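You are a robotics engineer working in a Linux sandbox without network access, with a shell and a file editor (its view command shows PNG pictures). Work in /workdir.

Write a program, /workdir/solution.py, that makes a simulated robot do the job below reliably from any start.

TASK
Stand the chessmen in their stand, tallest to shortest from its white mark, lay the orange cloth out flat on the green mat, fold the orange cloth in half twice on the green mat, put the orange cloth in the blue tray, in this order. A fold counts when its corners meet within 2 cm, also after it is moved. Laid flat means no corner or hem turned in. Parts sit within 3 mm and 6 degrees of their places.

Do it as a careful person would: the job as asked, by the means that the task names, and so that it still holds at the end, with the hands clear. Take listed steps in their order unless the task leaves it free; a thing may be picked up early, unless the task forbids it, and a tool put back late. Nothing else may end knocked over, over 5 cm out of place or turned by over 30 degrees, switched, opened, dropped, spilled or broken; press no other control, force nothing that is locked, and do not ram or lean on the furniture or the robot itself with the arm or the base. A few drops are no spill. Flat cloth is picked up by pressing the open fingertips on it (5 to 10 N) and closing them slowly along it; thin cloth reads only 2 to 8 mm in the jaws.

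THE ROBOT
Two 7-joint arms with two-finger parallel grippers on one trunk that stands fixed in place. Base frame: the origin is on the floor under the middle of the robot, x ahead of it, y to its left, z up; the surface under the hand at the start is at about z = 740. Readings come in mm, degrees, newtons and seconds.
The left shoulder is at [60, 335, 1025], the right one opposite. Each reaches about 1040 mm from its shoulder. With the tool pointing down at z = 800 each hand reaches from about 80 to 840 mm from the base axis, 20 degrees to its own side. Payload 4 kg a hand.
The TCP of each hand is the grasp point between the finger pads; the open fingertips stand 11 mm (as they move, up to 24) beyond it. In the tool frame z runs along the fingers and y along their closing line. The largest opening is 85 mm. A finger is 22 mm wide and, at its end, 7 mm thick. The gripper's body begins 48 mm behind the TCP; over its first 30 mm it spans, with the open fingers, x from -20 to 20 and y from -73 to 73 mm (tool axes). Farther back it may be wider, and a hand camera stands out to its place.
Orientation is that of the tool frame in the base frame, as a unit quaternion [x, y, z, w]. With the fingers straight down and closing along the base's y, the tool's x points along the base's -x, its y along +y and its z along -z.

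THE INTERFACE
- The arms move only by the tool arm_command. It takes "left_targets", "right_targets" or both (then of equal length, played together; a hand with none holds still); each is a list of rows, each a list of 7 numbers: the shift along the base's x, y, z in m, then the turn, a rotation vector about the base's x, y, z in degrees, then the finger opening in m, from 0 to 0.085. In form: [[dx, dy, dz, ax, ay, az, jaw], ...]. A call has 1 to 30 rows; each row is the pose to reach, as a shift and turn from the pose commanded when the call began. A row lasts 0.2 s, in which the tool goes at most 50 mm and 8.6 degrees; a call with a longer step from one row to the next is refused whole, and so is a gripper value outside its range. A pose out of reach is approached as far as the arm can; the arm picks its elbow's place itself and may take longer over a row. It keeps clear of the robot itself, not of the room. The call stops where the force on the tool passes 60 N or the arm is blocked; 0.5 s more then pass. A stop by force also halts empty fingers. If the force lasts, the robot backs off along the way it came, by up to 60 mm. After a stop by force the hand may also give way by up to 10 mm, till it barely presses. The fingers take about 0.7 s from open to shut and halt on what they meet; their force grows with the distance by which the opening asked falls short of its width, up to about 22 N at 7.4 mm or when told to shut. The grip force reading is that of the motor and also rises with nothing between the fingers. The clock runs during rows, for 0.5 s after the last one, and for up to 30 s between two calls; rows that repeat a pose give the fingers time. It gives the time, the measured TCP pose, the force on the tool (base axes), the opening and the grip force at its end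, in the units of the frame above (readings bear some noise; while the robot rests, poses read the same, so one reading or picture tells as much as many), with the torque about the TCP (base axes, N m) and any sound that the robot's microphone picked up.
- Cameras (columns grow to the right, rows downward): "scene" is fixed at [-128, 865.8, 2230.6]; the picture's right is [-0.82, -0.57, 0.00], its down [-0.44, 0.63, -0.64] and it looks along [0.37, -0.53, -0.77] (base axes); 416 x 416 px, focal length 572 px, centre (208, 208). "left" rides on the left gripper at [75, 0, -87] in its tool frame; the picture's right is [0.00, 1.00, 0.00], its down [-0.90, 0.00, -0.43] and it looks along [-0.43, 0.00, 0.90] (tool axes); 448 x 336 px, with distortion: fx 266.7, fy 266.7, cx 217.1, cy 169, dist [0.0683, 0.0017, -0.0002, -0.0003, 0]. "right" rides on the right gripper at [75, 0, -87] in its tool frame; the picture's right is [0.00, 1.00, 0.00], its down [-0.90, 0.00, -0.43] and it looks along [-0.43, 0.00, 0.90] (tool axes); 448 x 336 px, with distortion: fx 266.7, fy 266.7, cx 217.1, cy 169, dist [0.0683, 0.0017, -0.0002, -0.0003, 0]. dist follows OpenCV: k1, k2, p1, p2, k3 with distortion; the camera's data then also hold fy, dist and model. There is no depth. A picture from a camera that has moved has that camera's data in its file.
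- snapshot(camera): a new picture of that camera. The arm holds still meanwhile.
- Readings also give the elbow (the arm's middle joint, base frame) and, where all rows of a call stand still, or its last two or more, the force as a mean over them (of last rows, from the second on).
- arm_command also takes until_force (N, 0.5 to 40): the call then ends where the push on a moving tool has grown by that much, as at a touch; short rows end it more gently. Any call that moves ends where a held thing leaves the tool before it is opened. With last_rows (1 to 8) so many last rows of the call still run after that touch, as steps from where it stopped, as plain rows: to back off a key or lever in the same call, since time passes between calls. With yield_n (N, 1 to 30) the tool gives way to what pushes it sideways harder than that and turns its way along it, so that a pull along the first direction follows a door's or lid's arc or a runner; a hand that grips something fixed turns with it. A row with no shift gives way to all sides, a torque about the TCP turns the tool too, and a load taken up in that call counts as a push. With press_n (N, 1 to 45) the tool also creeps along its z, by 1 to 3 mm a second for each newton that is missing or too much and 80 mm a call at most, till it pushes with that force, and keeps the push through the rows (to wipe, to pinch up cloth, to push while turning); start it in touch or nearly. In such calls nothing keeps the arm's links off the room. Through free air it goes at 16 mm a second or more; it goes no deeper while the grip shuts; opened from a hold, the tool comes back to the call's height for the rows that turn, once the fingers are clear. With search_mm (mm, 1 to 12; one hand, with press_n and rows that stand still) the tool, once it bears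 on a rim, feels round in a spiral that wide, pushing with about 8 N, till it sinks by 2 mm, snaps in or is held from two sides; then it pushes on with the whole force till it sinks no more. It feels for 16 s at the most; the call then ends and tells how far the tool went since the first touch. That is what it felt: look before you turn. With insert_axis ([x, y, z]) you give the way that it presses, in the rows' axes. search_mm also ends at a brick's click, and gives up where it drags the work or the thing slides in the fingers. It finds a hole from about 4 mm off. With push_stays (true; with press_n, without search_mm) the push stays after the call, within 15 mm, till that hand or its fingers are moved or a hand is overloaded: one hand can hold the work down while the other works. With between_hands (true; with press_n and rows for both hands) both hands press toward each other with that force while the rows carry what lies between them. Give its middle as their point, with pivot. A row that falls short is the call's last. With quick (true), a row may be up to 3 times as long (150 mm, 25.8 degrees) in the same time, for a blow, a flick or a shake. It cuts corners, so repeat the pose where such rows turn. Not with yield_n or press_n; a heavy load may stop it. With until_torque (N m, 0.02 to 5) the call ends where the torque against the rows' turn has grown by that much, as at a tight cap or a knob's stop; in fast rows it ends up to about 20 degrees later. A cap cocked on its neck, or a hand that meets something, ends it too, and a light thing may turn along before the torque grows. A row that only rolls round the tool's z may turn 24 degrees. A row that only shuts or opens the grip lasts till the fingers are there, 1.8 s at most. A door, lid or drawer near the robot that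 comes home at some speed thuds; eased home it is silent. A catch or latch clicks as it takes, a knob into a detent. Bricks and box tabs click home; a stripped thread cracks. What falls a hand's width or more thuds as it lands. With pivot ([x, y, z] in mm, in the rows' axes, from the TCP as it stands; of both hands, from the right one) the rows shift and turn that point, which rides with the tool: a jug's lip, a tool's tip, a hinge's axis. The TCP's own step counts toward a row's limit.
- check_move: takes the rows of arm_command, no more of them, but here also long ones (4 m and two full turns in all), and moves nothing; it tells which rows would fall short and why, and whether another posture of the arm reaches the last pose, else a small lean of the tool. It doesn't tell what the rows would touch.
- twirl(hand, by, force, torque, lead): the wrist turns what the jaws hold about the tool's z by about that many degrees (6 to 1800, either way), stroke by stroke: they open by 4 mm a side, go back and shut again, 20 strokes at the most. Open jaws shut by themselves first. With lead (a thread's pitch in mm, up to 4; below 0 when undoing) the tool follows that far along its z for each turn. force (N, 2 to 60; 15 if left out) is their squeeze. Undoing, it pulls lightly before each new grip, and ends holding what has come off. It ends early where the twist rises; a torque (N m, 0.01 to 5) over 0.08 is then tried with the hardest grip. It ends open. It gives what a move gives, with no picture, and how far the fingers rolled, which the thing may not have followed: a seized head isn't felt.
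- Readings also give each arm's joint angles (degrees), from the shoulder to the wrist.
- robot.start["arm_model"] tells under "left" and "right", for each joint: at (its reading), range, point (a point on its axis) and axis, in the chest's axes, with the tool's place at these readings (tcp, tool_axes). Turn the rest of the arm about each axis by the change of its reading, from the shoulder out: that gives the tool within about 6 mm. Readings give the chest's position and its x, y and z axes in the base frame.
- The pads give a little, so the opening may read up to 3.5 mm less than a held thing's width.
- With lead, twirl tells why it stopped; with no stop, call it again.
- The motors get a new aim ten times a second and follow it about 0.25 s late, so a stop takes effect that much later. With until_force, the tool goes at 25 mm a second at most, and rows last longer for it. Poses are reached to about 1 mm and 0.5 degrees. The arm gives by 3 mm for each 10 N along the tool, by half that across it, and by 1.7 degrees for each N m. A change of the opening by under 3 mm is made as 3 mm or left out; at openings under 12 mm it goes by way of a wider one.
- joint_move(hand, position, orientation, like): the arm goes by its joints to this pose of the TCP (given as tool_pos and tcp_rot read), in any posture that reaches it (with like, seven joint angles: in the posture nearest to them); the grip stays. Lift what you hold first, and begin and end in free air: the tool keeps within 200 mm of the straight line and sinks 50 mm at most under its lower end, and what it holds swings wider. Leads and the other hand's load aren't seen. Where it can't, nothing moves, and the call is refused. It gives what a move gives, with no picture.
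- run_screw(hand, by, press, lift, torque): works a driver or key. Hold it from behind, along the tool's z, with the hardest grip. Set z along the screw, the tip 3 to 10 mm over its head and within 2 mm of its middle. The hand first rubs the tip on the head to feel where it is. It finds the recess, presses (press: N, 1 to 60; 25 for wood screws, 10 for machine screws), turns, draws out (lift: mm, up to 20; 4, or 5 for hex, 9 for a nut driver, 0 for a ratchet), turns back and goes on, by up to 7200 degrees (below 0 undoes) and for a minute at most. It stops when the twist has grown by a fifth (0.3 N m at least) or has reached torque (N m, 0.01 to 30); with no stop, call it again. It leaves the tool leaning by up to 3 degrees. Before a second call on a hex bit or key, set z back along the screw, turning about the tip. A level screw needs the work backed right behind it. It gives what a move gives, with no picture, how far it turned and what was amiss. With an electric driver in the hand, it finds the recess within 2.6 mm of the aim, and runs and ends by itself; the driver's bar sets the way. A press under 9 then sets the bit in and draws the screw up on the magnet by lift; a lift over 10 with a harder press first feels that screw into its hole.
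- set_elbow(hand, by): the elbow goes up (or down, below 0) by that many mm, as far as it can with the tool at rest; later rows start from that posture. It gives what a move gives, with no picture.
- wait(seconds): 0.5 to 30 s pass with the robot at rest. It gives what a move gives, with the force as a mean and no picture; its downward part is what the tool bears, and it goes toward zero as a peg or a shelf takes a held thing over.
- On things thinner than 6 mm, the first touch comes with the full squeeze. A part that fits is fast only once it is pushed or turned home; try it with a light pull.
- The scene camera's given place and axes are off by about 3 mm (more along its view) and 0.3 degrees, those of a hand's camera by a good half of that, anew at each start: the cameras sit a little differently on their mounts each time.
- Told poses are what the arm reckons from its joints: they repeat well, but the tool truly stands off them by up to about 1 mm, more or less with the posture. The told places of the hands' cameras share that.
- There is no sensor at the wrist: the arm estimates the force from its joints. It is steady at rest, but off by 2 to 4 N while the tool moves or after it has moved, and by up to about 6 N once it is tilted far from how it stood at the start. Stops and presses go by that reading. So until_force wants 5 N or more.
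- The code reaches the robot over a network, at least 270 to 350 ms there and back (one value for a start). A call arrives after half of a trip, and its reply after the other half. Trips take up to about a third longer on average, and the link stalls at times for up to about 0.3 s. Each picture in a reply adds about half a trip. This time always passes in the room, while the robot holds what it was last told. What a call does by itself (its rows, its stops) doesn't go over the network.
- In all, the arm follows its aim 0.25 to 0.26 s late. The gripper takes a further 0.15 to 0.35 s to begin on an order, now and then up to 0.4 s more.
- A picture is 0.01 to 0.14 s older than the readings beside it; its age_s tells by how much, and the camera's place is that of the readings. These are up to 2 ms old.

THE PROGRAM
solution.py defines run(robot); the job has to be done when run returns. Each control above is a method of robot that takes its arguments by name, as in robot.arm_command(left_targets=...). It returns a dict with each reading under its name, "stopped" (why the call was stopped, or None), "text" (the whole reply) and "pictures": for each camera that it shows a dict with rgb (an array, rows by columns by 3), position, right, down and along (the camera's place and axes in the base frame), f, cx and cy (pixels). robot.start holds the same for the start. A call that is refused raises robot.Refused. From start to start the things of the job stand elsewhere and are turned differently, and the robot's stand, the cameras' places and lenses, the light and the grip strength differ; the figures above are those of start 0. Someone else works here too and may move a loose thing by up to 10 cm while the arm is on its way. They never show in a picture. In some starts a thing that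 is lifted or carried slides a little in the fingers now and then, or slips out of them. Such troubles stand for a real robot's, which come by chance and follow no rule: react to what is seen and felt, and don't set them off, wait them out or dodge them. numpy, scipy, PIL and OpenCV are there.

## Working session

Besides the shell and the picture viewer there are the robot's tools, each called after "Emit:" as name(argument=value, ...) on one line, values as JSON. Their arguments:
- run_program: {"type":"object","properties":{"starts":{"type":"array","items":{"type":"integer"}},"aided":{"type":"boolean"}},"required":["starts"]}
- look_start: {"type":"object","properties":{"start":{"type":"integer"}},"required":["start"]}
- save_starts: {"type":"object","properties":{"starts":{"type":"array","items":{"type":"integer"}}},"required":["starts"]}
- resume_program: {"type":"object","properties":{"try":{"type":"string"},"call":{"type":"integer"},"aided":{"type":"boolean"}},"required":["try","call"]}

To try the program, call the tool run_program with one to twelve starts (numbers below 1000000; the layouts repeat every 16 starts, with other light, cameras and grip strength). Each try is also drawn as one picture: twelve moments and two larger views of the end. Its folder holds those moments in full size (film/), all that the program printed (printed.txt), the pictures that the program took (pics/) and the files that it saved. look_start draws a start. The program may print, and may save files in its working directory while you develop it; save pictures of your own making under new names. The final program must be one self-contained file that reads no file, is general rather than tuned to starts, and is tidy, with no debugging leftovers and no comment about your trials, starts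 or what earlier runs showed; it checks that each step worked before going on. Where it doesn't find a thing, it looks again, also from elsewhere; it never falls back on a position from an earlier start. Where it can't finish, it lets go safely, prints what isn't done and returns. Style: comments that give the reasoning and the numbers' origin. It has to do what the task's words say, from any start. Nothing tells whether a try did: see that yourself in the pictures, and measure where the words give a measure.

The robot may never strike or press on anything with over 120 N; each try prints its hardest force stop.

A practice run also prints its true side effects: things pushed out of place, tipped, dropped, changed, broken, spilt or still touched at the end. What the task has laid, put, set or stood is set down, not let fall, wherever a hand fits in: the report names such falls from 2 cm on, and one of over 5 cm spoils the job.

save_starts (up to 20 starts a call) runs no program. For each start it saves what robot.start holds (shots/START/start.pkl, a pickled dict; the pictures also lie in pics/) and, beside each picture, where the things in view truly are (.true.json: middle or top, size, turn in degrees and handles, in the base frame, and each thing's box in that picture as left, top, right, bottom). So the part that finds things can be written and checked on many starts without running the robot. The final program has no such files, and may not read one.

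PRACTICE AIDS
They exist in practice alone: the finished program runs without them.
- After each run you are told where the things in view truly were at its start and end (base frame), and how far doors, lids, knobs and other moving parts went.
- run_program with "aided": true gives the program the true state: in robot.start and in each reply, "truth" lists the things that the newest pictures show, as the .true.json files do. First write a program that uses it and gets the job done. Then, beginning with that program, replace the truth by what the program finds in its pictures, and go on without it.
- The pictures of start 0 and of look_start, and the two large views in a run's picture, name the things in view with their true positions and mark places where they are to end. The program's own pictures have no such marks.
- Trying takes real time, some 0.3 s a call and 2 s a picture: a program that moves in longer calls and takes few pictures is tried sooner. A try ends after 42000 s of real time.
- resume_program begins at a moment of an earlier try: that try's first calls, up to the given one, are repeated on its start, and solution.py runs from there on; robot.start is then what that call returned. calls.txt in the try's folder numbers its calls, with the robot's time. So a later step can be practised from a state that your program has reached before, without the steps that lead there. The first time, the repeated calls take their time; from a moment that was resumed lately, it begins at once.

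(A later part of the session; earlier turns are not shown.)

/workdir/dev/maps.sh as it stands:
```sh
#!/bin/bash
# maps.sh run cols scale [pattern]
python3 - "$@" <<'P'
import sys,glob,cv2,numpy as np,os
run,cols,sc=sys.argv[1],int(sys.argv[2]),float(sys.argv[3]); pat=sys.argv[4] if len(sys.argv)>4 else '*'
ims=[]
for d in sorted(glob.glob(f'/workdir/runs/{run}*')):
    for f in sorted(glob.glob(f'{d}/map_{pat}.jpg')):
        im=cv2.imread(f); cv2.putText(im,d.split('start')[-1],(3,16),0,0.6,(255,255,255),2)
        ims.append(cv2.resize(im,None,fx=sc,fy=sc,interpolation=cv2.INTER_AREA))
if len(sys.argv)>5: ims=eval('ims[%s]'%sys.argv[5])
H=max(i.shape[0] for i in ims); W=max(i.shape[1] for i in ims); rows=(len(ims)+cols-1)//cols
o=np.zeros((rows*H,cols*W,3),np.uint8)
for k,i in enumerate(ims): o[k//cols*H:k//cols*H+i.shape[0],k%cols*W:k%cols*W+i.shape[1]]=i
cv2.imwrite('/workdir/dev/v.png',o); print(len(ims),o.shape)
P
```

```bash
cd /workdir; cat dev/parts/50_chess.py; cat dev/parts/run.py; cat dev/parts/base0.py
```

```text
# ---- Step 1: the chessmen

class Chess:
    """Stands the chessmen in their stand with the left hand, on whose side they are."""
    HAND = "left"
    JAW = 32.0                              # 6 mm of play on each side of a chessman
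    CLEAR = TABLE + 108.0                   # over a king in the stand, by 16 mm
    # A hole leaves 1 mm of play. After a miss the aim is tried again a little off, mostly along the camera's view.
    PECKS = ((0, 0), (0, 0), (1.3, 0), (-1.3, 0), (0, 1.3), (0, -1.3))

    def __init__(self, station):
        self.at = station
        self.stand, self.row = None, [None] * len(ROW)

    # -- Where things are

    def hole(self, slot):
        """Where the sole of that place's chessman belongs."""
        return self.stand.out((HOLES[slot], 0.0, STAND_TOP - HOLE_DEPTH))

    def seated(self, slot):
        man = self.row[slot]
        return man is not None and man.tilt < 6.0 and norm(man.sole - self.hole(slot)) < 6.0

    def others(self, slot):
        return [man for other, man in enumerate(self.row) if man is not None and other != slot]

    def obstacles(self, slot=None):
        top = np.moveaxis(np.mgrid[-130:131:10, -26:27:13, STAND_TOP:STAND_TOP + 1], 0, -1).reshape(-1, 3)
        return np.concatenate([leaflet_points(self.at.leaflet), self.stand.out(top),
                               *[man.rings.reshape(-1, 3) for man in self.others(slot)]])

    def ground(self, xy):
        on_stand = (np.abs(self.stand.within(xy)) < np.array(STAND_SIZE) / 2).all(axis=-1)
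        return np.where(on_stand, STAND_TOP, self.at.ground(xy))

    def find_stand(self, turn):
        pictures = self.at.survey(self.HAND, turn)
        stand = find_stand(pictures, self.stand)
        if stand is None:
            raise LookAgain("the stand isn't in view")
        self.stand = stand
        return pictures

    def take_stock(self, turn):
        """Finds the stand and the chessmen in wide views, and tells the chessmen apart in close ones."""
        self.at.shift({self.HAND: [(0, 0, 0, OPEN)]})
        wide = self.find_stand(turn)
        if turn > 0 and None in self.row:       # one may have rolled across the mat
            wide += self.at.survey(self.HAND, turn, ((380, 60, 0), (560, 20, 0), (480, -140, 30)))
        self.row = [None] * len(ROW)
        holes = [self.hole(slot) for slot in range(len(ROW))]
        fits = [fit_man(pawn, best_views(pawn, wide, ())) for pawn in (Man("pawn", hole) for hole in holes)]
        filled = [hole for hole, (pawn, _, share) in zip(holes, fits) if share > 0.3 and norm(pawn.sole - hole) < 10.0]
        loose = [np.append(xy, self.ground(xy)) for xy in find_standing(wide)
                 if self.may_be_man(xy) and min(norm(xy - hole[:2]) for hole in holes) > 14.0][:9]
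        soles = filled + loose
        close = [self.look_at_slant(sole, soles) for sole in sorted(loose, key=lambda sole: sole[1])]
        close += [self.look_at_row(along) for along in (-170.0, -85.0, 0.0, 85.0, 170.0) if filled]
        self.row = name_standing(soles, close, holes)
        standing = self.others(None)
        for guess in find_lying(wide, standing, self.ground) if None in self.row else ():
            missing = [kind for kind, man in zip(ROW, self.row) if man is None]
            if missing and self.may_be_man(guess.middle[:2]):
                man, _, share = fit_lying(set(missing), guess, [Evidence(self.look_down(guess), guess, standing)])
                LOG("   lying", guess.middle, man.kind, man.middle, man.axis, share)
                if share > 0.6:
                    self.row[[kind == man.kind and known is None for kind, known in zip(ROW, self.row)].index(True)] = man
        TRUE(self.at, "row", "brass", [m and (m.kind, m.middle, m.tilt) for m in self.row])

    def may_be_man(self, xy):
        """Leaves out the leaflet's prints, and the things on the next table, beyond the leaflet's far end."""
        beyond = self.at.leaflet is not None and self.at.leaflet.within(xy)[1] > LEAFLET_WIDTH / 2 + 100.0
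        return not beyond and not self.at.on_leaflet(xy) and xy[1] > self.at.mat.middle[1] - MAT_SIZE / 2

    # -- Moving and looking

    def go(self, *way, **options):
        stopped = self.at.move(self.HAND, *way, **options)
        if stopped:
            raise LookAgain(stopped)

    def touch_down(self, pose):
        """Slowly down to that pose or to a light touch before it; gives the pose reached."""
        stopped = self.at.move(self.HAND, pose, step=2.0, until_force=6.0)
        if stopped and "left the tool" in stopped:
            raise LookAgain(stopped)
        return self.at.pose(self.HAND)

    def grip(self):
        self.at.shift({self.HAND: [(0, 0, 0, 0.0)] * 3})
        TRUE(self.at, "closed", "none")
        if not 12.0 < self.at.width(self.HAND) < 24.0:
            raise LookAgain("no chessman is in the fingers")
        return self.at.pose(self.HAND)

    def let_go(self):
        """Opens, and draws back along the fingers."""
        self.at.shift({self.HAND: [(0, 0, 0, self.JAW)] * 2})
        now = self.at.pose(self.HAND)
        self.at.move(self.HAND, now.but(by=now.axes[:, 2] / now.axes[2, 2] * max(self.CLEAR - now.tips[2], 0.0)))

    def roomiest(self, poses, slot, cost):
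        """The pose that keeps the hand clearest of all else; with 10 mm to spare, the one of least cost."""
        obstacles = self.obstacles(slot)
        return max(poses, key=lambda pose: min(clearance(pose, obstacles), 10.0) - max(strain(self.HAND, pose), 0.0) - cost(pose))

    def yaws(self, xy):
        return np.arange(*yaw_range(self.HAND, xy), 5.0)

    def look_at_slant(self, sole, soles):
        """Heights show best at a slant, from a side on which no other chessman is in line."""
        def in_line(pose):
            offsets = [Frame(sole[:2], pose.yaw).within(other) for other in soles if other is not sole]
            return sum(max(0.0, 30.0 - abs(side)) for ahead, side in offsets if abs(ahead) < 90) / 10 + abs(pose.yaw - 70) / 200

        self.go(self.roomiest([Pose((0, 0, 0), yaw).with_tips(sole[:2] - toward(yaw) * 60.0, self.CLEAR)
                               for yaw in self.yaws(sole)[::2] if 0 < yaw < 135], None, in_line), rest=1)
        return self.at.look(self.HAND)

    def look_at_row(self, along):
        """A view from beside the stand. Views from beyond its ends show a lean that those from its middle don't."""
        camera = min((self.stand.out((along, side)) for side in (-110.0, 110.0)), key=lambda xy: xy[0])
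        yaw = np.clip(heading(self.stand.out((0.5 * along, 0.0)) - camera), *yaw_range(self.HAND, camera))
        self.go(Pose((0, 0, 0), yaw).with_tips(camera + toward(yaw) * CAMERA_AT[0], self.CLEAR), rest=1)
        return self.at.look(self.HAND)

    def look_down(self, man):
        """A view of a lying chessman from the side and above, with the fingers well apart."""
        xy = man.middle[:2]
        self.go(self.roomiest([Pose((0, 0, 0), yaw).with_tips(xy + toward(yaw) * 35.0, self.CLEAR) for yaw in self.yaws(xy)[::2]],
                              None, lambda pose: abs(toward(pose.yaw) @ man.axis[:2]) + abs(pose.yaw - 60) / 200), rest=1)
        return self.at.look(self.HAND)

    # -- Standing chessmen

    def pick(self, slot):
        """Takes a standing chessman by its collar and lifts it; gives how far its sole is below the TCP."""
        man = self.row[slot]

        def grasp(man, yaw):
            xy = man.at(0.6 * GRIP_AT[man.kind])[:2]
            return Pose((*xy, man.sole[2] + GRIP_AT[man.kind] + tip_length(18.0)), yaw, jaw=self.JAW)

        # One that leans has to lean along the gap between the fingers.
        pose = self.roomiest([grasp(man, yaw) for yaw in self.yaws(man.sole)], slot,
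                             lambda pose: abs(pose.yaw - 80) / 100 + 80 * abs(across(toward(pose.yaw)) @ man.axis[:2]))
        self.go(pose.with_tips(pose.p[:2], self.CLEAR), rest=1)
        # Someone may have moved it meanwhile.
        man, _, share = fit_man(man, [Evidence(self.at.look(self.HAND), man, self.others(slot))])
        TRUE(self.at, "hover", man.kind, man.middle, share, pose.yaw, clearance(pose, self.obstacles(slot)))
        if share < 0.6 or norm(man.sole - self.row[slot].sole) > 9.0:
            raise LookAgain(f"the {man.kind} isn't where it was")
        pose = grasp(man, pose.yaw)
        self.go(pose.with_tips(pose.p[:2], self.CLEAR), pose, step=25.0, rest=1)
        held = self.grip()
        depth = held.p[2] - man.sole[2]
        self.go(held.but(p=(*held.p[:2], self.CLEAR + depth)))
        return depth

    def over_hole(self, slot, depth, rise):
        """The pose that holds the sole so high over the hole's rim, turned to fit between the neighbours."""
        along = 90.0 + wrap(self.stand.turn - 90.0, 180.0)
        poses = [Pose(self.hole(slot) + UP * depth, yaw, jaw=self.JAW) for yaw in self.yaws(self.hole(slot))]
        pose = self.roomiest(poses, slot, lambda pose: abs(pose.yaw - along) / 100)
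        return pose.but(by=UP * (HOLE_DEPTH + rise), jaw=0.0)

    def follow_stand(self, slot, depth):
        """Brings the carried chessman over its hole, after the stand if someone has moved that."""
        for turn in range(1, 4):
            self.go(self.over_hole(slot, depth, self.CLEAR - STAND_TOP), rest=1)
            stand, match = fit_stand(self.stand, [self.at.look(self.HAND)])
            TRUE(self.at, "above", ROW[slot], stand.middle, stand.turn, match)
            if match > 0.2:
                self.stand = stand
                return
            seated = [other for other in range(len(ROW)) if other != slot and self.seated(other)]
            self.find_stand(turn)
            for other in seated:
                self.row[other] = Man(ROW[other], self.hole(other))

    def insert(self, slot, depth):
        """Lowers the carried chessman into its hole; tells whether it sank all the way."""
        over, rim = self.over_hole(slot, depth, 25.0), STAND_TOP + depth
        self.go(over.but(p=(*over.p[:2], self.CLEAR + depth)))
        for peck in self.PECKS:
            self.go(over, step=25.0, rest=2)
            picture, now = self.at.look(self.HAND), self.at.pose(self.HAND)
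            offset = offset_to_hole(picture, now.p + now.axes[:, 2] * depth, self.hole(slot))
            TRUE(self.at, "over", ROW[slot], offset, now.yaw)
            if offset is None:
                return False
            aim = Frame(now.p[:2] + offset, now.yaw).out(peck)
            self.go(over.but(p=(*aim, rim + 6.0)), step=10.0, rest=2)
            sunk = rim - self.touch_down(over.but(p=(*aim, rim - HOLE_DEPTH - 3.0))).p[2]
            TRUE(self.at, "down", ROW[slot], sunk, peck)
            if sunk > HOLE_DEPTH - 1.1:
                return True
            self.go(over.but(p=(*aim, rim + 14.0)))
            if abs(sunk) > 2.5:             # neither on the rim nor home: it has slid or turned in the fingers
                return False
        return False

    def free_places(self, slot):
        """Places on the mat with nothing near them, the nearest to the hand first."""
        places = self.at.mat.out(np.moveaxis(np.mgrid[-120:121:40, -120:121:40], 0, -1).reshape(-1, 2))
        things, hand = self.obstacles(slot)[:, :2], self.at.pose(self.HAND).p[:2]
        return sorted(places, key=lambda xy: norm(xy - hand) + 20 * max(0.0, 90.0 - np.linalg.norm(things - xy, axis=1).min()))

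    def set_aside(self, slot, depth):
        """Stands the carried chessman on the mat."""
        xy, now = self.free_places(slot)[0], self.at.pose(self.HAND)
        above = Pose((*xy, self.CLEAR + depth), np.clip(now.yaw, *yaw_range(self.HAND, xy)), jaw=0.0)
        self.go(now.but(p=(*now.p[:2], above.p[2])), above, above.but(p=(*xy, MAT_TOP + depth + 14.0)))
        self.touch_down(above.but(p=(*xy, MAT_TOP + depth - 5.0)))
        self.let_go()
        self.row[slot] = Man(ROW[slot], (*xy, MAT_TOP))

    def seat(self, slot):
        for other, man in enumerate(self.row):
            in_the_way = other != slot and man is not None and norm(man.middle[:2] - self.hole(slot)[:2]) < 24.0
            if in_the_way or other == slot and 6.0 < man.tilt and not man.lies:     # on the mat it rights itself
                self.stand_up(other)
                self.set_aside(other, self.pick(other))
        for _ in range(3):
            self.stand_up(slot)
            depth = self.pick(slot)
            try:
                self.follow_stand(slot, depth)
                if self.insert(slot, depth):
                    self.let_go()
                    self.row[slot] = Man(ROW[slot], self.hole(slot))
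                    return
            finally:
                if self.at.jaw[self.HAND] == 0.0 and self.at.width(self.HAND) > 8.0:
                    self.set_aside(slot, depth)
        raise LookAgain(f"the {ROW[slot]} doesn't go into its hole")

    # -- Chessmen that have fallen over

    def raising(self, man, slot):
        """The poses to take a lying chessman at 45 degrees and to stand it down at 45 degrees the other way;
        None where there is no room for them. The camera is on the foot's side, where it stays off the table."""
        way, collar = unit(man.axis[:2]), man.at(COLLAR[man.kind])
        low, high = yaw_range(self.HAND, collar)
        yaw, ground = low + (heading(way) - low) % 360.0, float(self.at.ground(collar))
        # The pads' lowest corner, 8 mm from the fingertips' middle at this lean, goes right under the collar.
        take = Pose((0, 0, 0), yaw, way * 45.0, 18.0).with_tips(collar[:2] - way * 8.0, ground + 1.5).but(jaw=self.JAW)
        put = take.but(lean=-take.lean, p=(0, 0, 0))
        put = put.but(p=np.append(collar[:2], ground) - put.axes @ take.axes.T @ (man.sole - take.p))
        level = abs(man.middle[2] - ground - LYING_AXIS) < 5.0 and abs(self.at.past_mat(collar)) > 20.0
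        if not (level and low + 45.0 < yaw < high - 45.0):
            return None
        poses, obstacles = (take, take.but(lean=(0, 0)), put), self.obstacles(slot)
        if all(strain(self.HAND, pose.but(by=UP * rise)) < 0 and clearance(pose, obstacles) > 8.0
               for pose in poses for rise in (0.0, 100.0)):
            return take, put
        return None

    def carry_lying(self, slot):
        """Lays a lying chessman on the mat, turned so that there is room to raise it."""
        man = self.row[slot]
        grasps = [Pose((0, 0, 0), yaw + askew, jaw=self.JAW).with_tips(man.at(along)[:2], man.middle[2] - LYING_AXIS + 3.0)
                  for yaw in yaws_closing_along(self.HAND, man.middle, across(man.axis))
                  for askew in (0.0, -15.0, 15.0) for along in (COLLAR[man.kind], 8.0)]
        grasp = self.roomiest(grasps, slot, lambda pose: grasps.index(pose) % 6 / 10)
        TRUE(self.at, "carry", man.kind, grasp.p, grasp.yaw, clearance(grasp, self.obstacles(slot)))
        self.go(grasp.with_tips(grasp.p[:2], self.CLEAR), grasp.but(by=UP * 22.0))
        self.go(self.touch_down(grasp).but(by=UP))
        held = self.grip()
        # The jaws have squared it, so it now lies along the tool.
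        foot_first = toward(held.yaw) @ man.axis[:2] > 0
        for xy in self.free_places(slot):
            for yaw in sorted(self.yaws(xy)[::3], key=lambda yaw: abs(yaw - held.yaw)):
                way = toward(yaw) * (1 if foot_first else -1)
                laid = Man(man.kind, (*(xy - way * norm((grasp.p - man.sole)[:2])), MAT_TOP + LYING_AXIS), (*way, 0.0))
                if all(self.raising(Man(man.kind, laid.sole, (*toward(heading(way) + roll), 0.0)), slot) for roll in (-15, 15)):
                    down = held.but(yaw=yaw, jaw=18.0).with_tips(xy, MAT_TOP).but(jaw=0.0)
                    self.go(held.with_tips(held.p[:2], self.CLEAR + 10.0), down.with_tips(xy, self.CLEAR + 10.0), down.but(by=UP * 14.0))
                    self.touch_down(down)
                    self.let_go()
                    self.row[slot] = laid
                    return
        raise LookAgain(f"there is no room to raise the {man.kind}")

    def stand_up(self, slot):
        for _ in range(3):
            man = self.row[slot]
            if not man.lies:
                return
            man, _, share = fit_lying([man.kind], man, [Evidence(self.look_down(man), man, self.others(slot))])
            TRUE(self.at, "lies", man.kind, man.middle, man.axis, share)
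            if share < 0.6:
                raise LookAgain(f"the {man.kind} isn't where it lay")
            self.row[slot], poses = man, self.raising(man, slot)
            if poses is None:
                self.carry_lying(slot)
                continue
            take, put = poses
            self.go(take.but(by=UP * 105.0), take.but(by=UP * 22.0))
            self.go(self.touch_down(take).but(by=UP * 0.5))
            self.grip()
            take, put = take.but(jaw=0.0), put.but(jaw=0.0)
            self.go(take.but(by=UP * 70.0), put.but(by=UP * 40.0), put.but(by=UP * 12.0), step=25.0)
            TRUE(self.at, "raised", man.kind)
            self.touch_down(put.but(by=-UP * 6.0))
            TRUE(self.at, "put", man.kind, self.at.pose(self.HAND).p[2] - put.p[2])
            self.let_go()
            xy = man.at(COLLAR[man.kind])[:2]
            self.row[slot] = Man(man.kind, (*xy, self.at.ground(xy)))
        if self.row[slot].lies:
            raise LookAgain(f"the {ROW[slot]} still lies")

    def run(self):
        """Each turn begins with a fresh look, so the last one checks the finished row."""
        for turn in range(16):
            try:
                self.take_stock(turn)
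                left = [slot for slot in range(len(ROW)) if not self.seated(slot)]
                if not left:
                    return
                # Fallen ones come last, when the others are out of the way.
                for slot in sorted((slot for slot in left if self.row[slot]), key=lambda slot: self.row[slot].lies):
                    self.seat(slot)
            except LookAgain as why:
                TRUE(self.at, "LOOK AGAIN %s" % why, "brass")
                self.let_go()
        raise GiveUp("the chessmen aren't all in their stand")
def run(robot):
    at=Station(robot)
    at.get_bearings()
    try: Chess(at).run(); print('chess done',at.read['clock'])
    except GiveUp as e: print(e)
import math, time, pickle
import numpy as np, cv2
from scipy.spatial.transform import Rotation as Rot

DOWN = np.diag([-1.0, 1.0, -1.0])
def rz(d): return Rot.from_euler('z', d, degrees=True).as_matrix()
def ry(d): return Rot.from_euler('y', d, degrees=True).as_matrix()
def rx(d): return Rot.from_euler('x', d, degrees=True).as_matrix()
def down(yaw=0, pitch=0): return rz(yaw) @ ry(pitch) @ DOWN

class Bot:
    def __init__(s, robot):
        s.r = robot; s.last = robot.start
        s.jaw = {h: min(85, robot.start[h+'_width']) for h in ('left','right')}
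    def pos(s,h): return np.array(s.last[h+'_tool_pos'],float)
    def rot(s,h): return Rot.from_quat(s.last[h+'_tcp_rot']).as_matrix()
    def take(s,rep):
        d=dict(s.last); d.update(rep); s.last=d; return rep
    def go(s, goals, step=45, turn=8, hold=0, **kw):
        n=1; info={}
        for h,(p,R,j) in goals.items():
            p0,R0=s.pos(h),s.rot(h)
            d=np.zeros(3) if p is None else np.array(p,float)-p0
            w=np.zeros(3) if R is None else Rot.from_matrix(R@R0.T).as_rotvec(degrees=True)
            if j is not None: s.jaw[h]=j
            info[h]=(d,w)
            n=max(n,math.ceil(np.linalg.norm(d)/step),math.ceil(np.linalg.norm(w)/turn))
        done=0
        while done<n:
            k=min(30-hold,n-done)
            rows={h+'_targets':[list(d*i/n/1000)+list(w*i/n)+[s.jaw[h]/1000] for i in list(range(1,k+1))+[k]*hold] for h,(d,w) in info.items()}
            rep=s.take(s.r.arm_command(**rows,**kw)); done+=k
            if rep['stopped']: print('stopped',rep['stopped']); break
        return rep
    def move(s,h,p=None,R=None,j=None,**kw): return s.go({h:(p,R,j)},**kw)
    def snap(s,c): return s.take(s.r.snapshot(camera=c))['pictures'][c]
    def aim(s,h,target,dist,yaw=0,elev=90):
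        # camera looks at target from dist, elev degrees above the level
        R=down(yaw, (elev-64.5))
        along=R@np.array([-0.43,0,0.903]); cam=np.array(target)-along*dist
        return cam-R@np.array([75,0,-87.]),R
def things(rep,name): return [t for t in rep.get('truth',{}).get('things',rep.get('truth',[])) if name in t['name']] if isinstance(rep.get('truth'),dict) else [t for t in rep.get('truth',[]) if name in t['name']]
def cloth(rep):
    t=things(rep,'cloth'); return t[0] if t else None
def show(b,tag,h='right'):
    r=b.last; c=cloth(r)
    print(tag,'t',r['clock'],h,r[h+'_tool_pos'],'F',r[h+'_wrist_force'],'w',r[h+'_width'],r[h+'_finger_force'],'stop',r['stopped'],'| cloth',c and (c['own_corners'],c['top_z'],c['lies_open']),'real %.0f'%(time.time()-T0))
    for l in r['text'].split('\n'):
        if not l.startswith(('left_','right_','chest','clock','taken')) and 'joints allow' not in l: print('    >',l)
T0=time.time()
def path(b, ways, step=45, turn=8, hold=0, **kw):
    """ways: {hand:[(p,R,j),...]} equal length"""
    hs=list(ways); cur={h:(b.pos(h),b.rot(h),b.jaw[h]) for h in hs}; seq={h:[] for h in hs}
    for k in range(len(ways[hs[0]])):
        n=1; seg={}
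        for h in hs:
            p,R,j=ways[h][k]; p0,R0,j0=cur[h]
            p=p0 if p is None else np.array(p,float); R=R0 if R is None else R; j=j0 if j is None else j
            w=Rot.from_matrix(R@R0.T).as_rotvec(degrees=True)
            n=max(n,math.ceil(np.linalg.norm(p-p0)/step),math.ceil(np.linalg.norm(w)/turn)); seg[h]=(p0,R0,p,w,j); cur[h]=(p,R,j)
        for h in hs:
            p0,R0,p,w,j=seg[h]
            seq[h]+=[(p0+(p-p0)*i/n,Rot.from_rotvec(w*i/n,degrees=True).as_matrix()@R0,j) for i in range(1,n+1)]
    for h in hs: seq[h]+=[seq[h][-1]]*hold; b.jaw[h]=cur[h][2]
    for i in range(0,len(seq[hs[0]]),30):
        rows={h+'_targets':[list((p-b.pos(h))/1000)+list(Rot.from_matrix(R@b.rot(h).T).as_rotvec(degrees=True))+[j/1000] for p,R,j in seq[h][i:i+30]] for h in hs}
        rep=b.take(b.r.arm_command(**rows,**kw))
        if rep['stopped']: print('stopped',rep['stopped']); break
    return rep
def corners(b): return np.array(cloth(b.last)['own_corners'])
def yaw_for(h,ang):
    # closing line at angle ang (deg, base) -> yaw in the hand's range
    y=(ang-90)%180
    return y if h=='left' else (y-180 if y>0 else 0)
def pinch(b,goals,z=744,op=36,press=7):
    path(b,{h:[([p[0],p[1],z+70],down(y),op)] for h,(p,y) in goals.items()})
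    path(b,{h:[([p[0],p[1],z+25],down(y),op)] for h,(p,y) in goals.items()},step=20)
    for h in goals:
        b.take(b.r.arm_command(**{h+'_targets':[[0,0,0,0,0,0,j/1000] for j in [op,op,op]+list(np.linspace(op,0,7)[1:])+[0,0]]},press_n=press)); b.jaw[h]=0
        show(b,'pinch',h)
def ang(v): return math.degrees(math.atan2(v[1],v[0]))
def unit(v): v=np.array(v,float); return v/np.linalg.norm(v)
def both(b,pts,g,y0=-80,**kw):
    return path(b,{'left':[([x,y0+g/2,z],down(a),None) for x,z,a in pts],'right':[([x,y0-g/2,z],down(-a),None) for x,z,a in pts]},**kw)
def pinch2(b,goals,z=744,op=30,press=7):
    path(b,{h:[([p[0],p[1],z+70],down(y),op)] for h,(p,y) in goals.items()})
    path(b,{h:[([p[0],p[1],z+23],down(y),op)] for h,(p,y) in goals.items()},step=20)
    b.take(b.r.arm_command(**{h+'_targets':[[0,0,0,0,0,0,j/1000] for j in [op,op,op]+list(np.linspace(op,0,4)[1:])+[0,0]] for h in goals},press_n=press))
    for h in goals: b.jaw[h]=0; show(b,'pinch',h)
def dart(c,i,inset=24):
    d=unit(unit(c[(i+1)%4,:2]-c[i,:2])+unit(c[(i-1)%4,:2]-c[i,:2]))
    return c[i,:2]+d*inset, (ang(d))%360-180
def rowsj(b,h,js,**kw):
    t=b.last['clock']; r=b.take(b.r.arm_command(**{h+'_targets':[[0,0,0,0,0,0,j/1000] for j in js]},**kw)); b.jaw[h]=js[-1]
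    print('   jaw',js[-1],'dt %.1f'%(r['clock']-t),'z',r[h+'_tool_pos'][2],'F',r[h+'_wrist_force'],'w',r[h+'_width'],r[h+'_finger_force'],r['stopped'])
def tipz(op): return 24-60+math.sqrt(60**2-(op/2-5)**2)
def pinch3(b,goals,z=744,op=50,press=7,n=1,approach=True):
    if approach: path(b,{h:[([p[0],p[1],z+70],down(y),op)] for h,(p,y) in goals.items()})
    path(b,{h:[([p[0],p[1],z+tipz(op)+1],down(y),op)] for h,(p,y) in goals.items()},step=20)
    t=b.last['clock']
    b.take(b.r.arm_command(**{h+'_targets':[[0,0,0,0,0,0,op/1000]]*3 for h in goals},press_n=press))
    for h in goals: print('   touch',b.pos(h)[2],b.last[h+'_wrist_force'])
    js=list(np.linspace(op,0,n+1)[1:])+[0,0,0,0]
    b.take(b.r.arm_command(**{h+'_targets':[[0,0,(tipz(j)-tipz(op))/1000,0,0,0,j/1000] for j in js] for h in goals}))
    for h in goals:
        b.jaw[h]=0; r=b.last; print('   closed dt %.1f'%(r['clock']-t),'z',r[h+'_tool_pos'][2],'F',r[h+'_wrist_force'],'w',r[h+'_width'],r[h+'_finger_force'],r['stopped'])
def spread(b,goals,z=744,op=20,press=4):
    # goals: hand:(p,yaw,delta)
    path(b,{h:[([p[0],p[1],z+70],down(y),op)] for h,(p,y,d) in goals.items()})
    path(b,{h:[([p[0],p[1],z+tipz(op)+1],down(y),op)] for h,(p,y,d) in goals.items()},step=20)
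    fr=[0,0,0,.2,.4,.6,.8,1,1]
    b.take(b.r.arm_command(**{h+'_targets':[[d[0]*f/1000,d[1]*f/1000,0,0,0,0,op/1000] for f in fr] for h,(p,y,d) in goals.items()},press_n=press))
    for h in goals: show(b,'spread',h)
    path(b,{h:[(b.pos(h)+[0,0,60],None,op)] for h in goals}); show(b,'up')
def park(b):
    path(b,{'left':[([430,-70,1070],down(0),85)],'right':[([450,-380,1000],down(0),85)]}); b.snap('left'); show(b,'park')
def fold1(b,ins=15,side=22,op=50,end=18,tilt=0,zend=774,back=0,rel=40,mode='x'):
    b.snap('left'); c=corners(b)
    G={};T={}
    for h,i,j,k,s in(('left',1,0,2,1),('right',2,3,1,-1)):
        u=unit(c[j,:2]-c[i,:2]); v=unit(c[k,:2]-c[i,:2])
        G[h]=(c[i,:2]+u*ins+v*side,{'x':90*s,'dart':45*s,'y':0}[mode]); T[h]=c[j,:2]-u*end+v*side
    path(b,{h:[([p[0],p[1],900],down(y),op)] for h,(p,y) in G.items()})
    pinch3(b,G,op=op); show(b,'p'); b.snap('left')
    ways={h:[] for h in G}
    for h,(p,y) in G.items():
        for f,z,t in((0.05,790,0),(0.4,885,0.3),(0.6,885,0.6),(0.93,795,1),(1,zend,1)):
            q=p+(T[h]-p)*f; Rt=ry(-tilt*t)
            tip=np.array([q[0],q[1],z-24]); R=Rt@down(y)
            ways[h].append((tip-R[:,2]*24+[0,0,11*math.sin(math.radians(tilt*t))],R,0))
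    path(b,ways,step=25,hold=1); show(b,'over'); b.snap('left')
    path(b,{h:[(None,None,rel)] for h in G},hold=1); show(b,'open'); b.snap('left')
    path(b,{h:[(b.pos(h)+[-back,0,15],None,rel),(b.pos(h)+[-back,0,100],None,rel)] for h in G},step=20)
    park(b); c=corners(b); print('miss',c[1]-c[0],c[2]-c[3])
def sweep(b,h,edge,u,yaw,op=55,out=10,tilt=2,z=744,press=7,n=4,share=1.0,base=None):
    """edge: point on the edge, u: unit inward."""
    u3=np.r_[u,0]; p=edge+u*(op/2-out)
    R=Rot.from_rotvec(np.cross(u3,[0,0,1])*tilt,degrees=True).as_matrix()@down(yaw)
    tip=np.r_[p,z]
    path(b,{h:[(tip-R[:,2]*tipz(op)+[0,0,70],R,op)]})
    path(b,{h:[(tip-R[:,2]*tipz(op)+[0,0,2.5],R,op)]},step=20)
    b.take(b.r.arm_command(**{h+'_targets':[[0,0,0,0,0,0,op/1000]]*3},press_n=press))
    print('   touch',b.pos(h),b.last[h+'_wrist_force'],b.last[h+'_wrist_torque']); b.snap(h)
    js=list(np.linspace(op,0,n+1)[1:])+[0,0,0,0]
    b.take(b.r.arm_command(**{h+'_targets':[list(u*(op-j)/2000*share)+[(tipz(j)-tipz(op))/1000,0,0,0,j/1000] for j in js]})); b.jaw[h]=0
    show(b,'closed',h); b.snap(h)
def frame(u,cam,lean=0,tilt=0):
    """closing line along u (inward), camera toward cam; wrist leans to the camera side by lean; outer finger lower by tilt"""
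    x=np.r_[cam,0]; z=np.array([0,0,-1.]); R=np.c_[x,np.cross(z,x),z]
    R=R@ry(-lean)
    return Rot.from_rotvec(np.cross(np.r_[u,0],[0,0,1])*tilt,degrees=True).as_matrix()@R
def tcp_for(p,z,R,op):
    # lowest fingertip edge at height z, fingertips' middle over p
    t=np.r_[p,z]-R[:,2]*tipz(op); t[2]+=11*abs(R[2,0]); return t
def sweep2(b,G,op=45,out=8,z=744,press=7,n=3,snap=True):
    P={h:e+u*(op/2-out) for h,(e,u,R) in G.items()}
    path(b,{h:[(tcp_for(P[h],z+70,R,op),R,op)] for h,(e,u,R) in G.items()}); show(b,'above',list(G)[0])
    path(b,{h:[(tcp_for(P[h],z+2.5,R,op),R,op)] for h,(e,u,R) in G.items()},step=20)
    b.take(b.r.arm_command(**{h+'_targets':[[0,0,0,0,0,0,op/1000]]*3 for h in G},press_n=press))
    for h in G: print('   touch',b.pos(h),b.last[h+'_wrist_force'])
    js=list(np.linspace(op,0,n+1)[1:])+[0,0,0,0]
    b.take(b.r.arm_command(**{h+'_targets':[list(u*(op-j)/2000)+[(tipz(j)-tipz(op))/1000,0,0,0,j/1000] for j in js] for h,(e,u,R) in G.items()}))
    for h in G:
        b.jaw[h]=0; show(b,'closed',h)
        if snap: b.snap(h)
    return {h:e+u*(op-out) for h,(e,u,R) in G.items()}
```

```bash
cd /workdir; ls runs; bash dev/maps.sh 033 7 0.5 '*scan' ':49'
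```

```text
002_start0
003_start0
004_start0
005_start0
006_start0
007_start0
008_start0
009_start0
010_start0
011_start0
012_start0
013_start0
014_start0
015_start0
016_start0
017_start0
018_start0
019_start0
020_start0
021_start0
022_start0
023_start0
024_start0
025_start0
026_start0
027_start16
027_start17
027_start18
027_start19
027_start20
027_start21
027_start22
027_start23
029_start24
029_start25
029_start26
029_start27
030_start24
030_start25
030_start27
030_start35
030_start37
030_start39
031_start39
031_start44
031_start45
031_start46
031_start47
032_start0
032_start1
032_start14
032_start2
032_start3
032_start6
033_start0
033_start1
033_start14
033_start2
033_start3
033_start6
034_start0
49 (1645, 1645, 3)
```

View /workdir/dev/v.png

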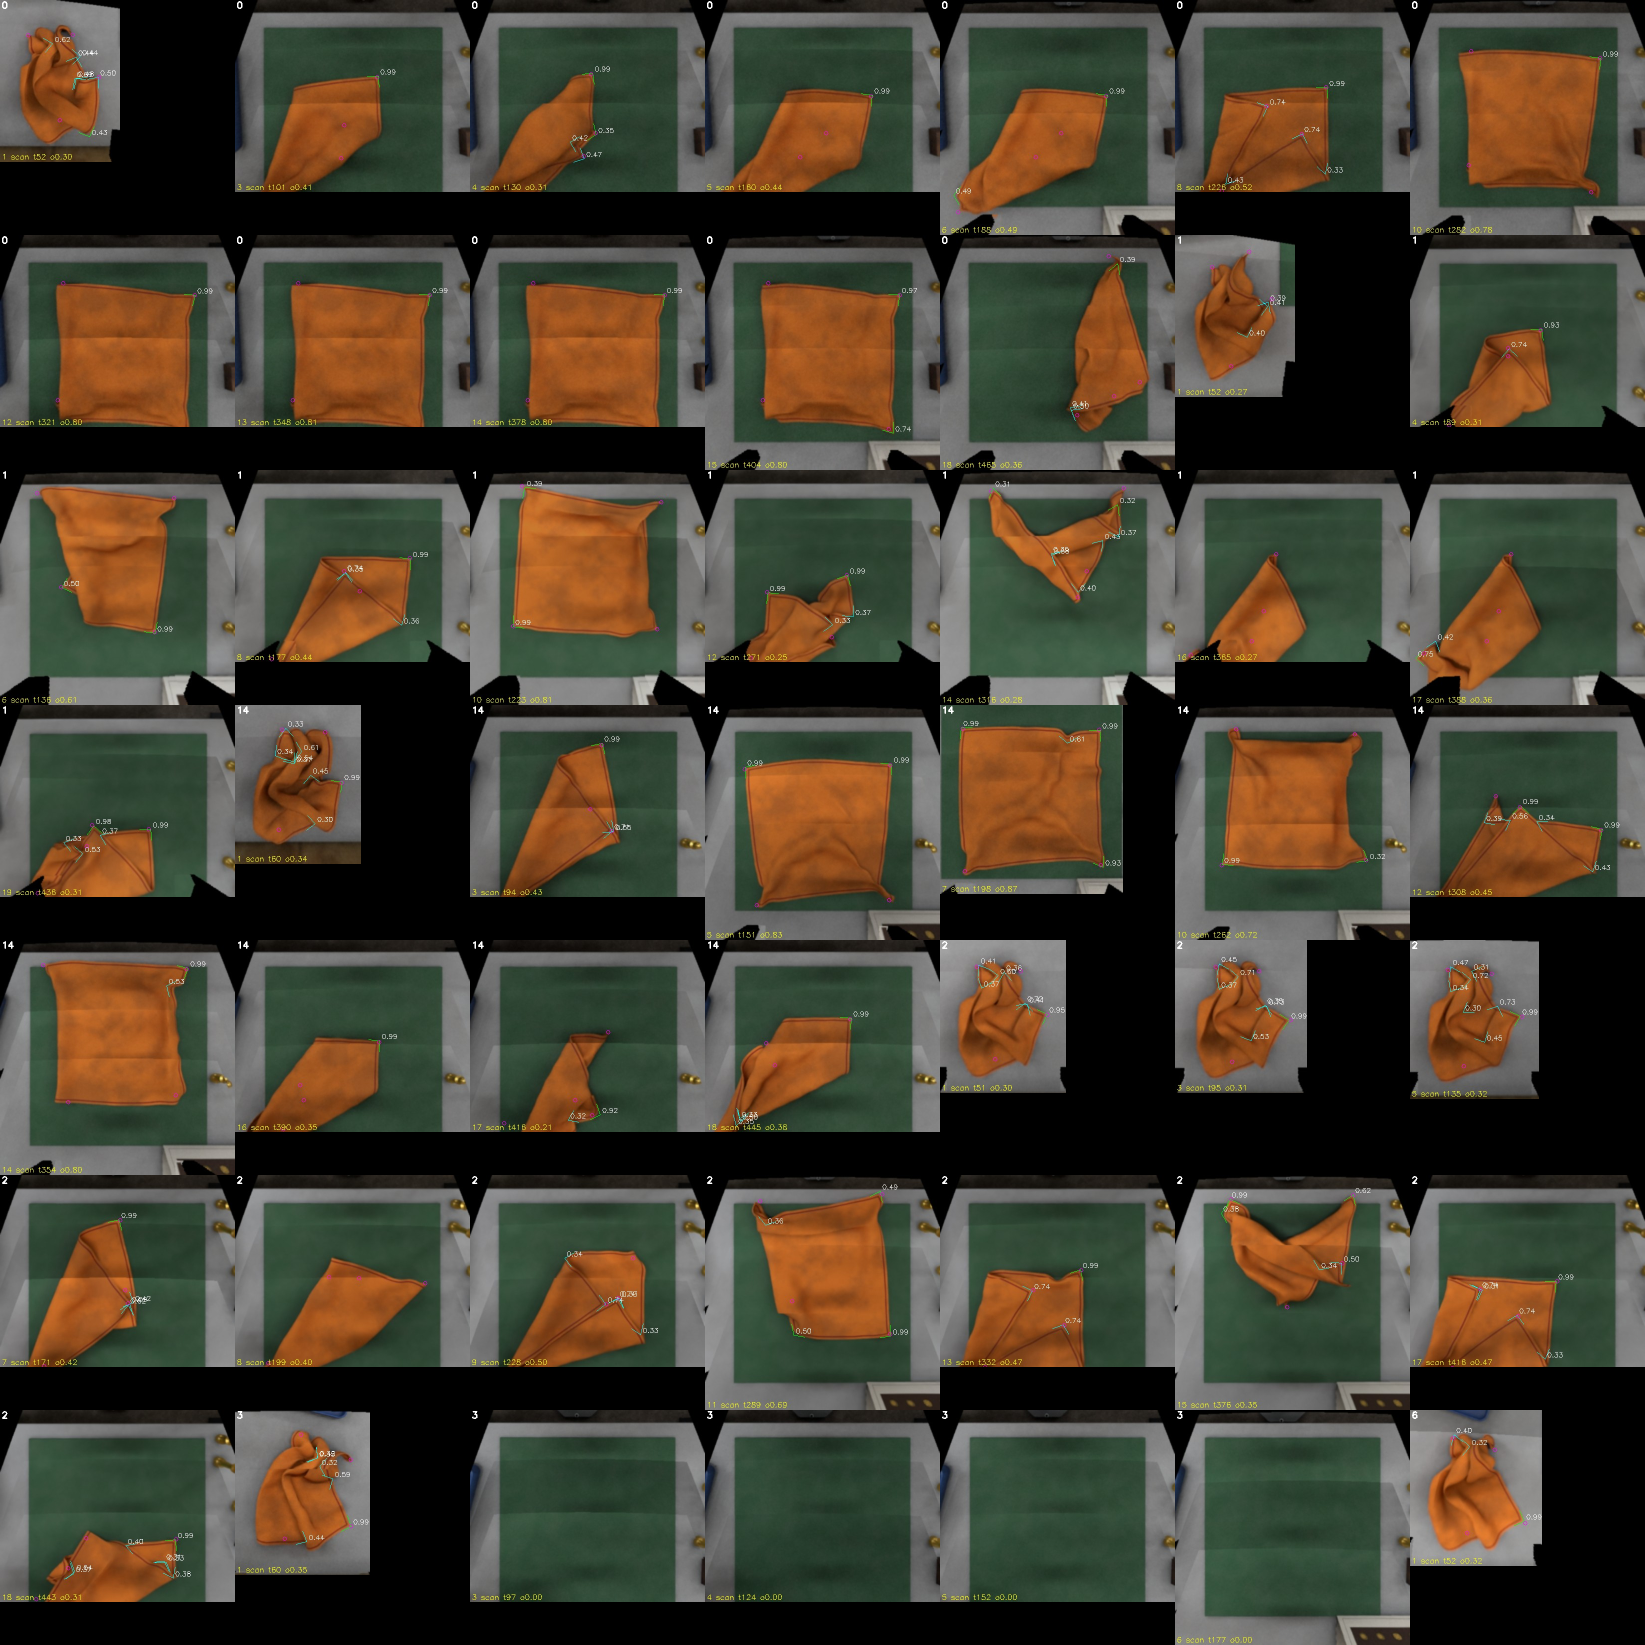

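```bash
cd /workdir; grep -h -A3 "taut" runs/033_*/log.txt | cut -c1-220 | grep -v " go " | head -60; cat runs/034_start0/printed.txt | head -40
```

```text
  taut t252 l [326 41 1089] y45 l12 F [1.8 -3.5 -1.1] w4.0 r [327 -202 1089] y-225 l12 F [0.9 1.6 0.3] w2.8
span 229.66
--
  taut t439 l [660 42 1089] y135 l14 F [-0.1 -0.4 -0.9] w3.6 r [662 -203 1089] y-135 l12 F [0.2 2.2 0.3] w0.0
span 230.95
--
  taut t113 l [699 -28 1089] y134 l24 F [-1. -2. -0.7] w2.9 r [707 -226 1090] y7 l14 F [0.3 5.4 -0.5] w2.3
span 181.67
--
  taut t201 l [704 -10 1088] y135 l22 F [0. -1.1 0. ] w2.9 r [708 -248 1089] y6 l13 F [0.2 1.3 0.9] w2.9
span 221.72
--
  taut t294 l [705 -5 1090] y135 l22 F [-2.3 0.3 -1. ] w2.3 r [708 -252 1088] y6 l13 F [-0.6 -0.5 0.4] w2.9
span 231.49
--
  taut t120 l [376 137 1089] y45 l12 F [1. -0.8 -0.9] w2.8 r [376 -99 1089] y-225 l12 F [-2. 3.3 -0.7] w2.0
span 222.34
--
  taut t236 l [708 143 1090] y135 l15 F [0.3 -1.6 -1. ] w3.2 r [708 -102 1090] y-135 l16 F [-0.2 3. -0.4] w2.4
span 229.99
--
  taut t331 l [708 136 1089] y135 l16 F [0.1 -0.4 0.6] w2.4 r [709 -96 1090] y18 l17 F [0.5 2.8 -0.6] w2.8
span 217.17
--
  taut t255 l [661 141 1089] y135 l12 F [1.2 -0.7 0.1] w2.7 r [660 -104 1090] y-289 l13 F [0.6 1.8 2.7] w1.5
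span 232.09
--
  taut t354 l [661 142 1089] y135 l13 F [2. 1.7 0.7] w2.4 r [660 -104 1089] y20 l12 F [1.7 1.9 2.8] w2.4
span 231.98
--
  taut t386 l [754 92 1091] y135 l23 F [0.2 -0.8 0. ] w3.2 r [754 -154 1089] y13 l21 F [0.5 3.3 -0.8] w2.9
span 230.21
l 0 n1 ridge 24 w6.0 F7 dt2.0 lifted w 3.2 after 22.0 0.92
l 0 n5 ridge 25 w3.6 F9 dt8.6 lifted w 3.2 after 23.0 0.92
l 0 pn ridge 26 w3.2 F7 dt8.9 lifted w 3.2 after 22.0 0.9
l 0 n5_60 ridge 30 w5.6 F10 dt8.4 lifted w 3.2 after 20.0 0.89
l 0 n1_norise ridge 27 w4.0 F14 dt6.6 lifted w 3.6 after 25.0 0.89
l 0 n8_10 ridge 24 w7.2 F11 dt9.5 lifted w 3.2 after 20.0 0.88
l 1 n1 ridge 24 w3.6 F6 dt2.3 lifted w 2.4 after 18.0 0.9
l 1 n5 ridge 18 w2.8 F6 dt8.3 lifted w 2.8 after 16.0 0.91
l 1 pn ridge 20 w7.6 F8 dt8.9 lifted w 2.4 after 14.0 0.94
l 1 n5_60 ridge 22 w4.0 F9 dt8.5 lifted w 3.2 after 22.0 0.91
l 1 n1_norise ridge 23 w3.6 F12 dt6.7 lifted w 3.2 after 21.0 0.93
l 1 n8_10 ridge 22 w7.2 F9 dt9.2 lifted w 0.0 after 20.0 0.94
r 0 n1 ridge 26 w6.4 F5 dt2.4 lifted w 2.4 after 17.0 0.94
r 0 n5 ridge 29 w8.4 F6 dt8.5 lifted w 2.8 after 30.0 0.89
r 0 pn ridge 43 w3.2 F7 dt4.0 lifted w 3.2 after 38.0 0.87
r 0 n5_60 ridge 36 w6.0 F8 dt8.3 lifted w 3.6 after 38.0 0.83
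r 0 n1_norise ridge 37 w12.4 F13 dt3.3 lifted w 12.0 after 40.0 0.81
r 0 n8_10 ridge 39 w6.8 F13 dt9.5 lifted w 2.8 after 41.0 0.79
r 1 n1 ridge 41 w4.4 F7 dt2.4 lifted w 2.8 after 41.0 0.74
r 1 n5 ridge 41 w2.8 F4 dt8.0 lifted w 2.8 after 41.0 0.72
r 1 pn ridge 41 w7.2 F9 dt8.8 lifted w 2.8 after 41.0 0.72
r 1 n5_60 ridge 41 w4.8 F7 dt7.7 lifted w 2.8 after 41.0 0.68
r 1 n1_norise ridge 42 w2.8 F9 dt2.5 lifted w 2.8 after 42.0 0.67
r 1 n8_10 ridge 42 w4.8 F7 dt8.5 lifted w 2.8 after 43.0 0.66
```

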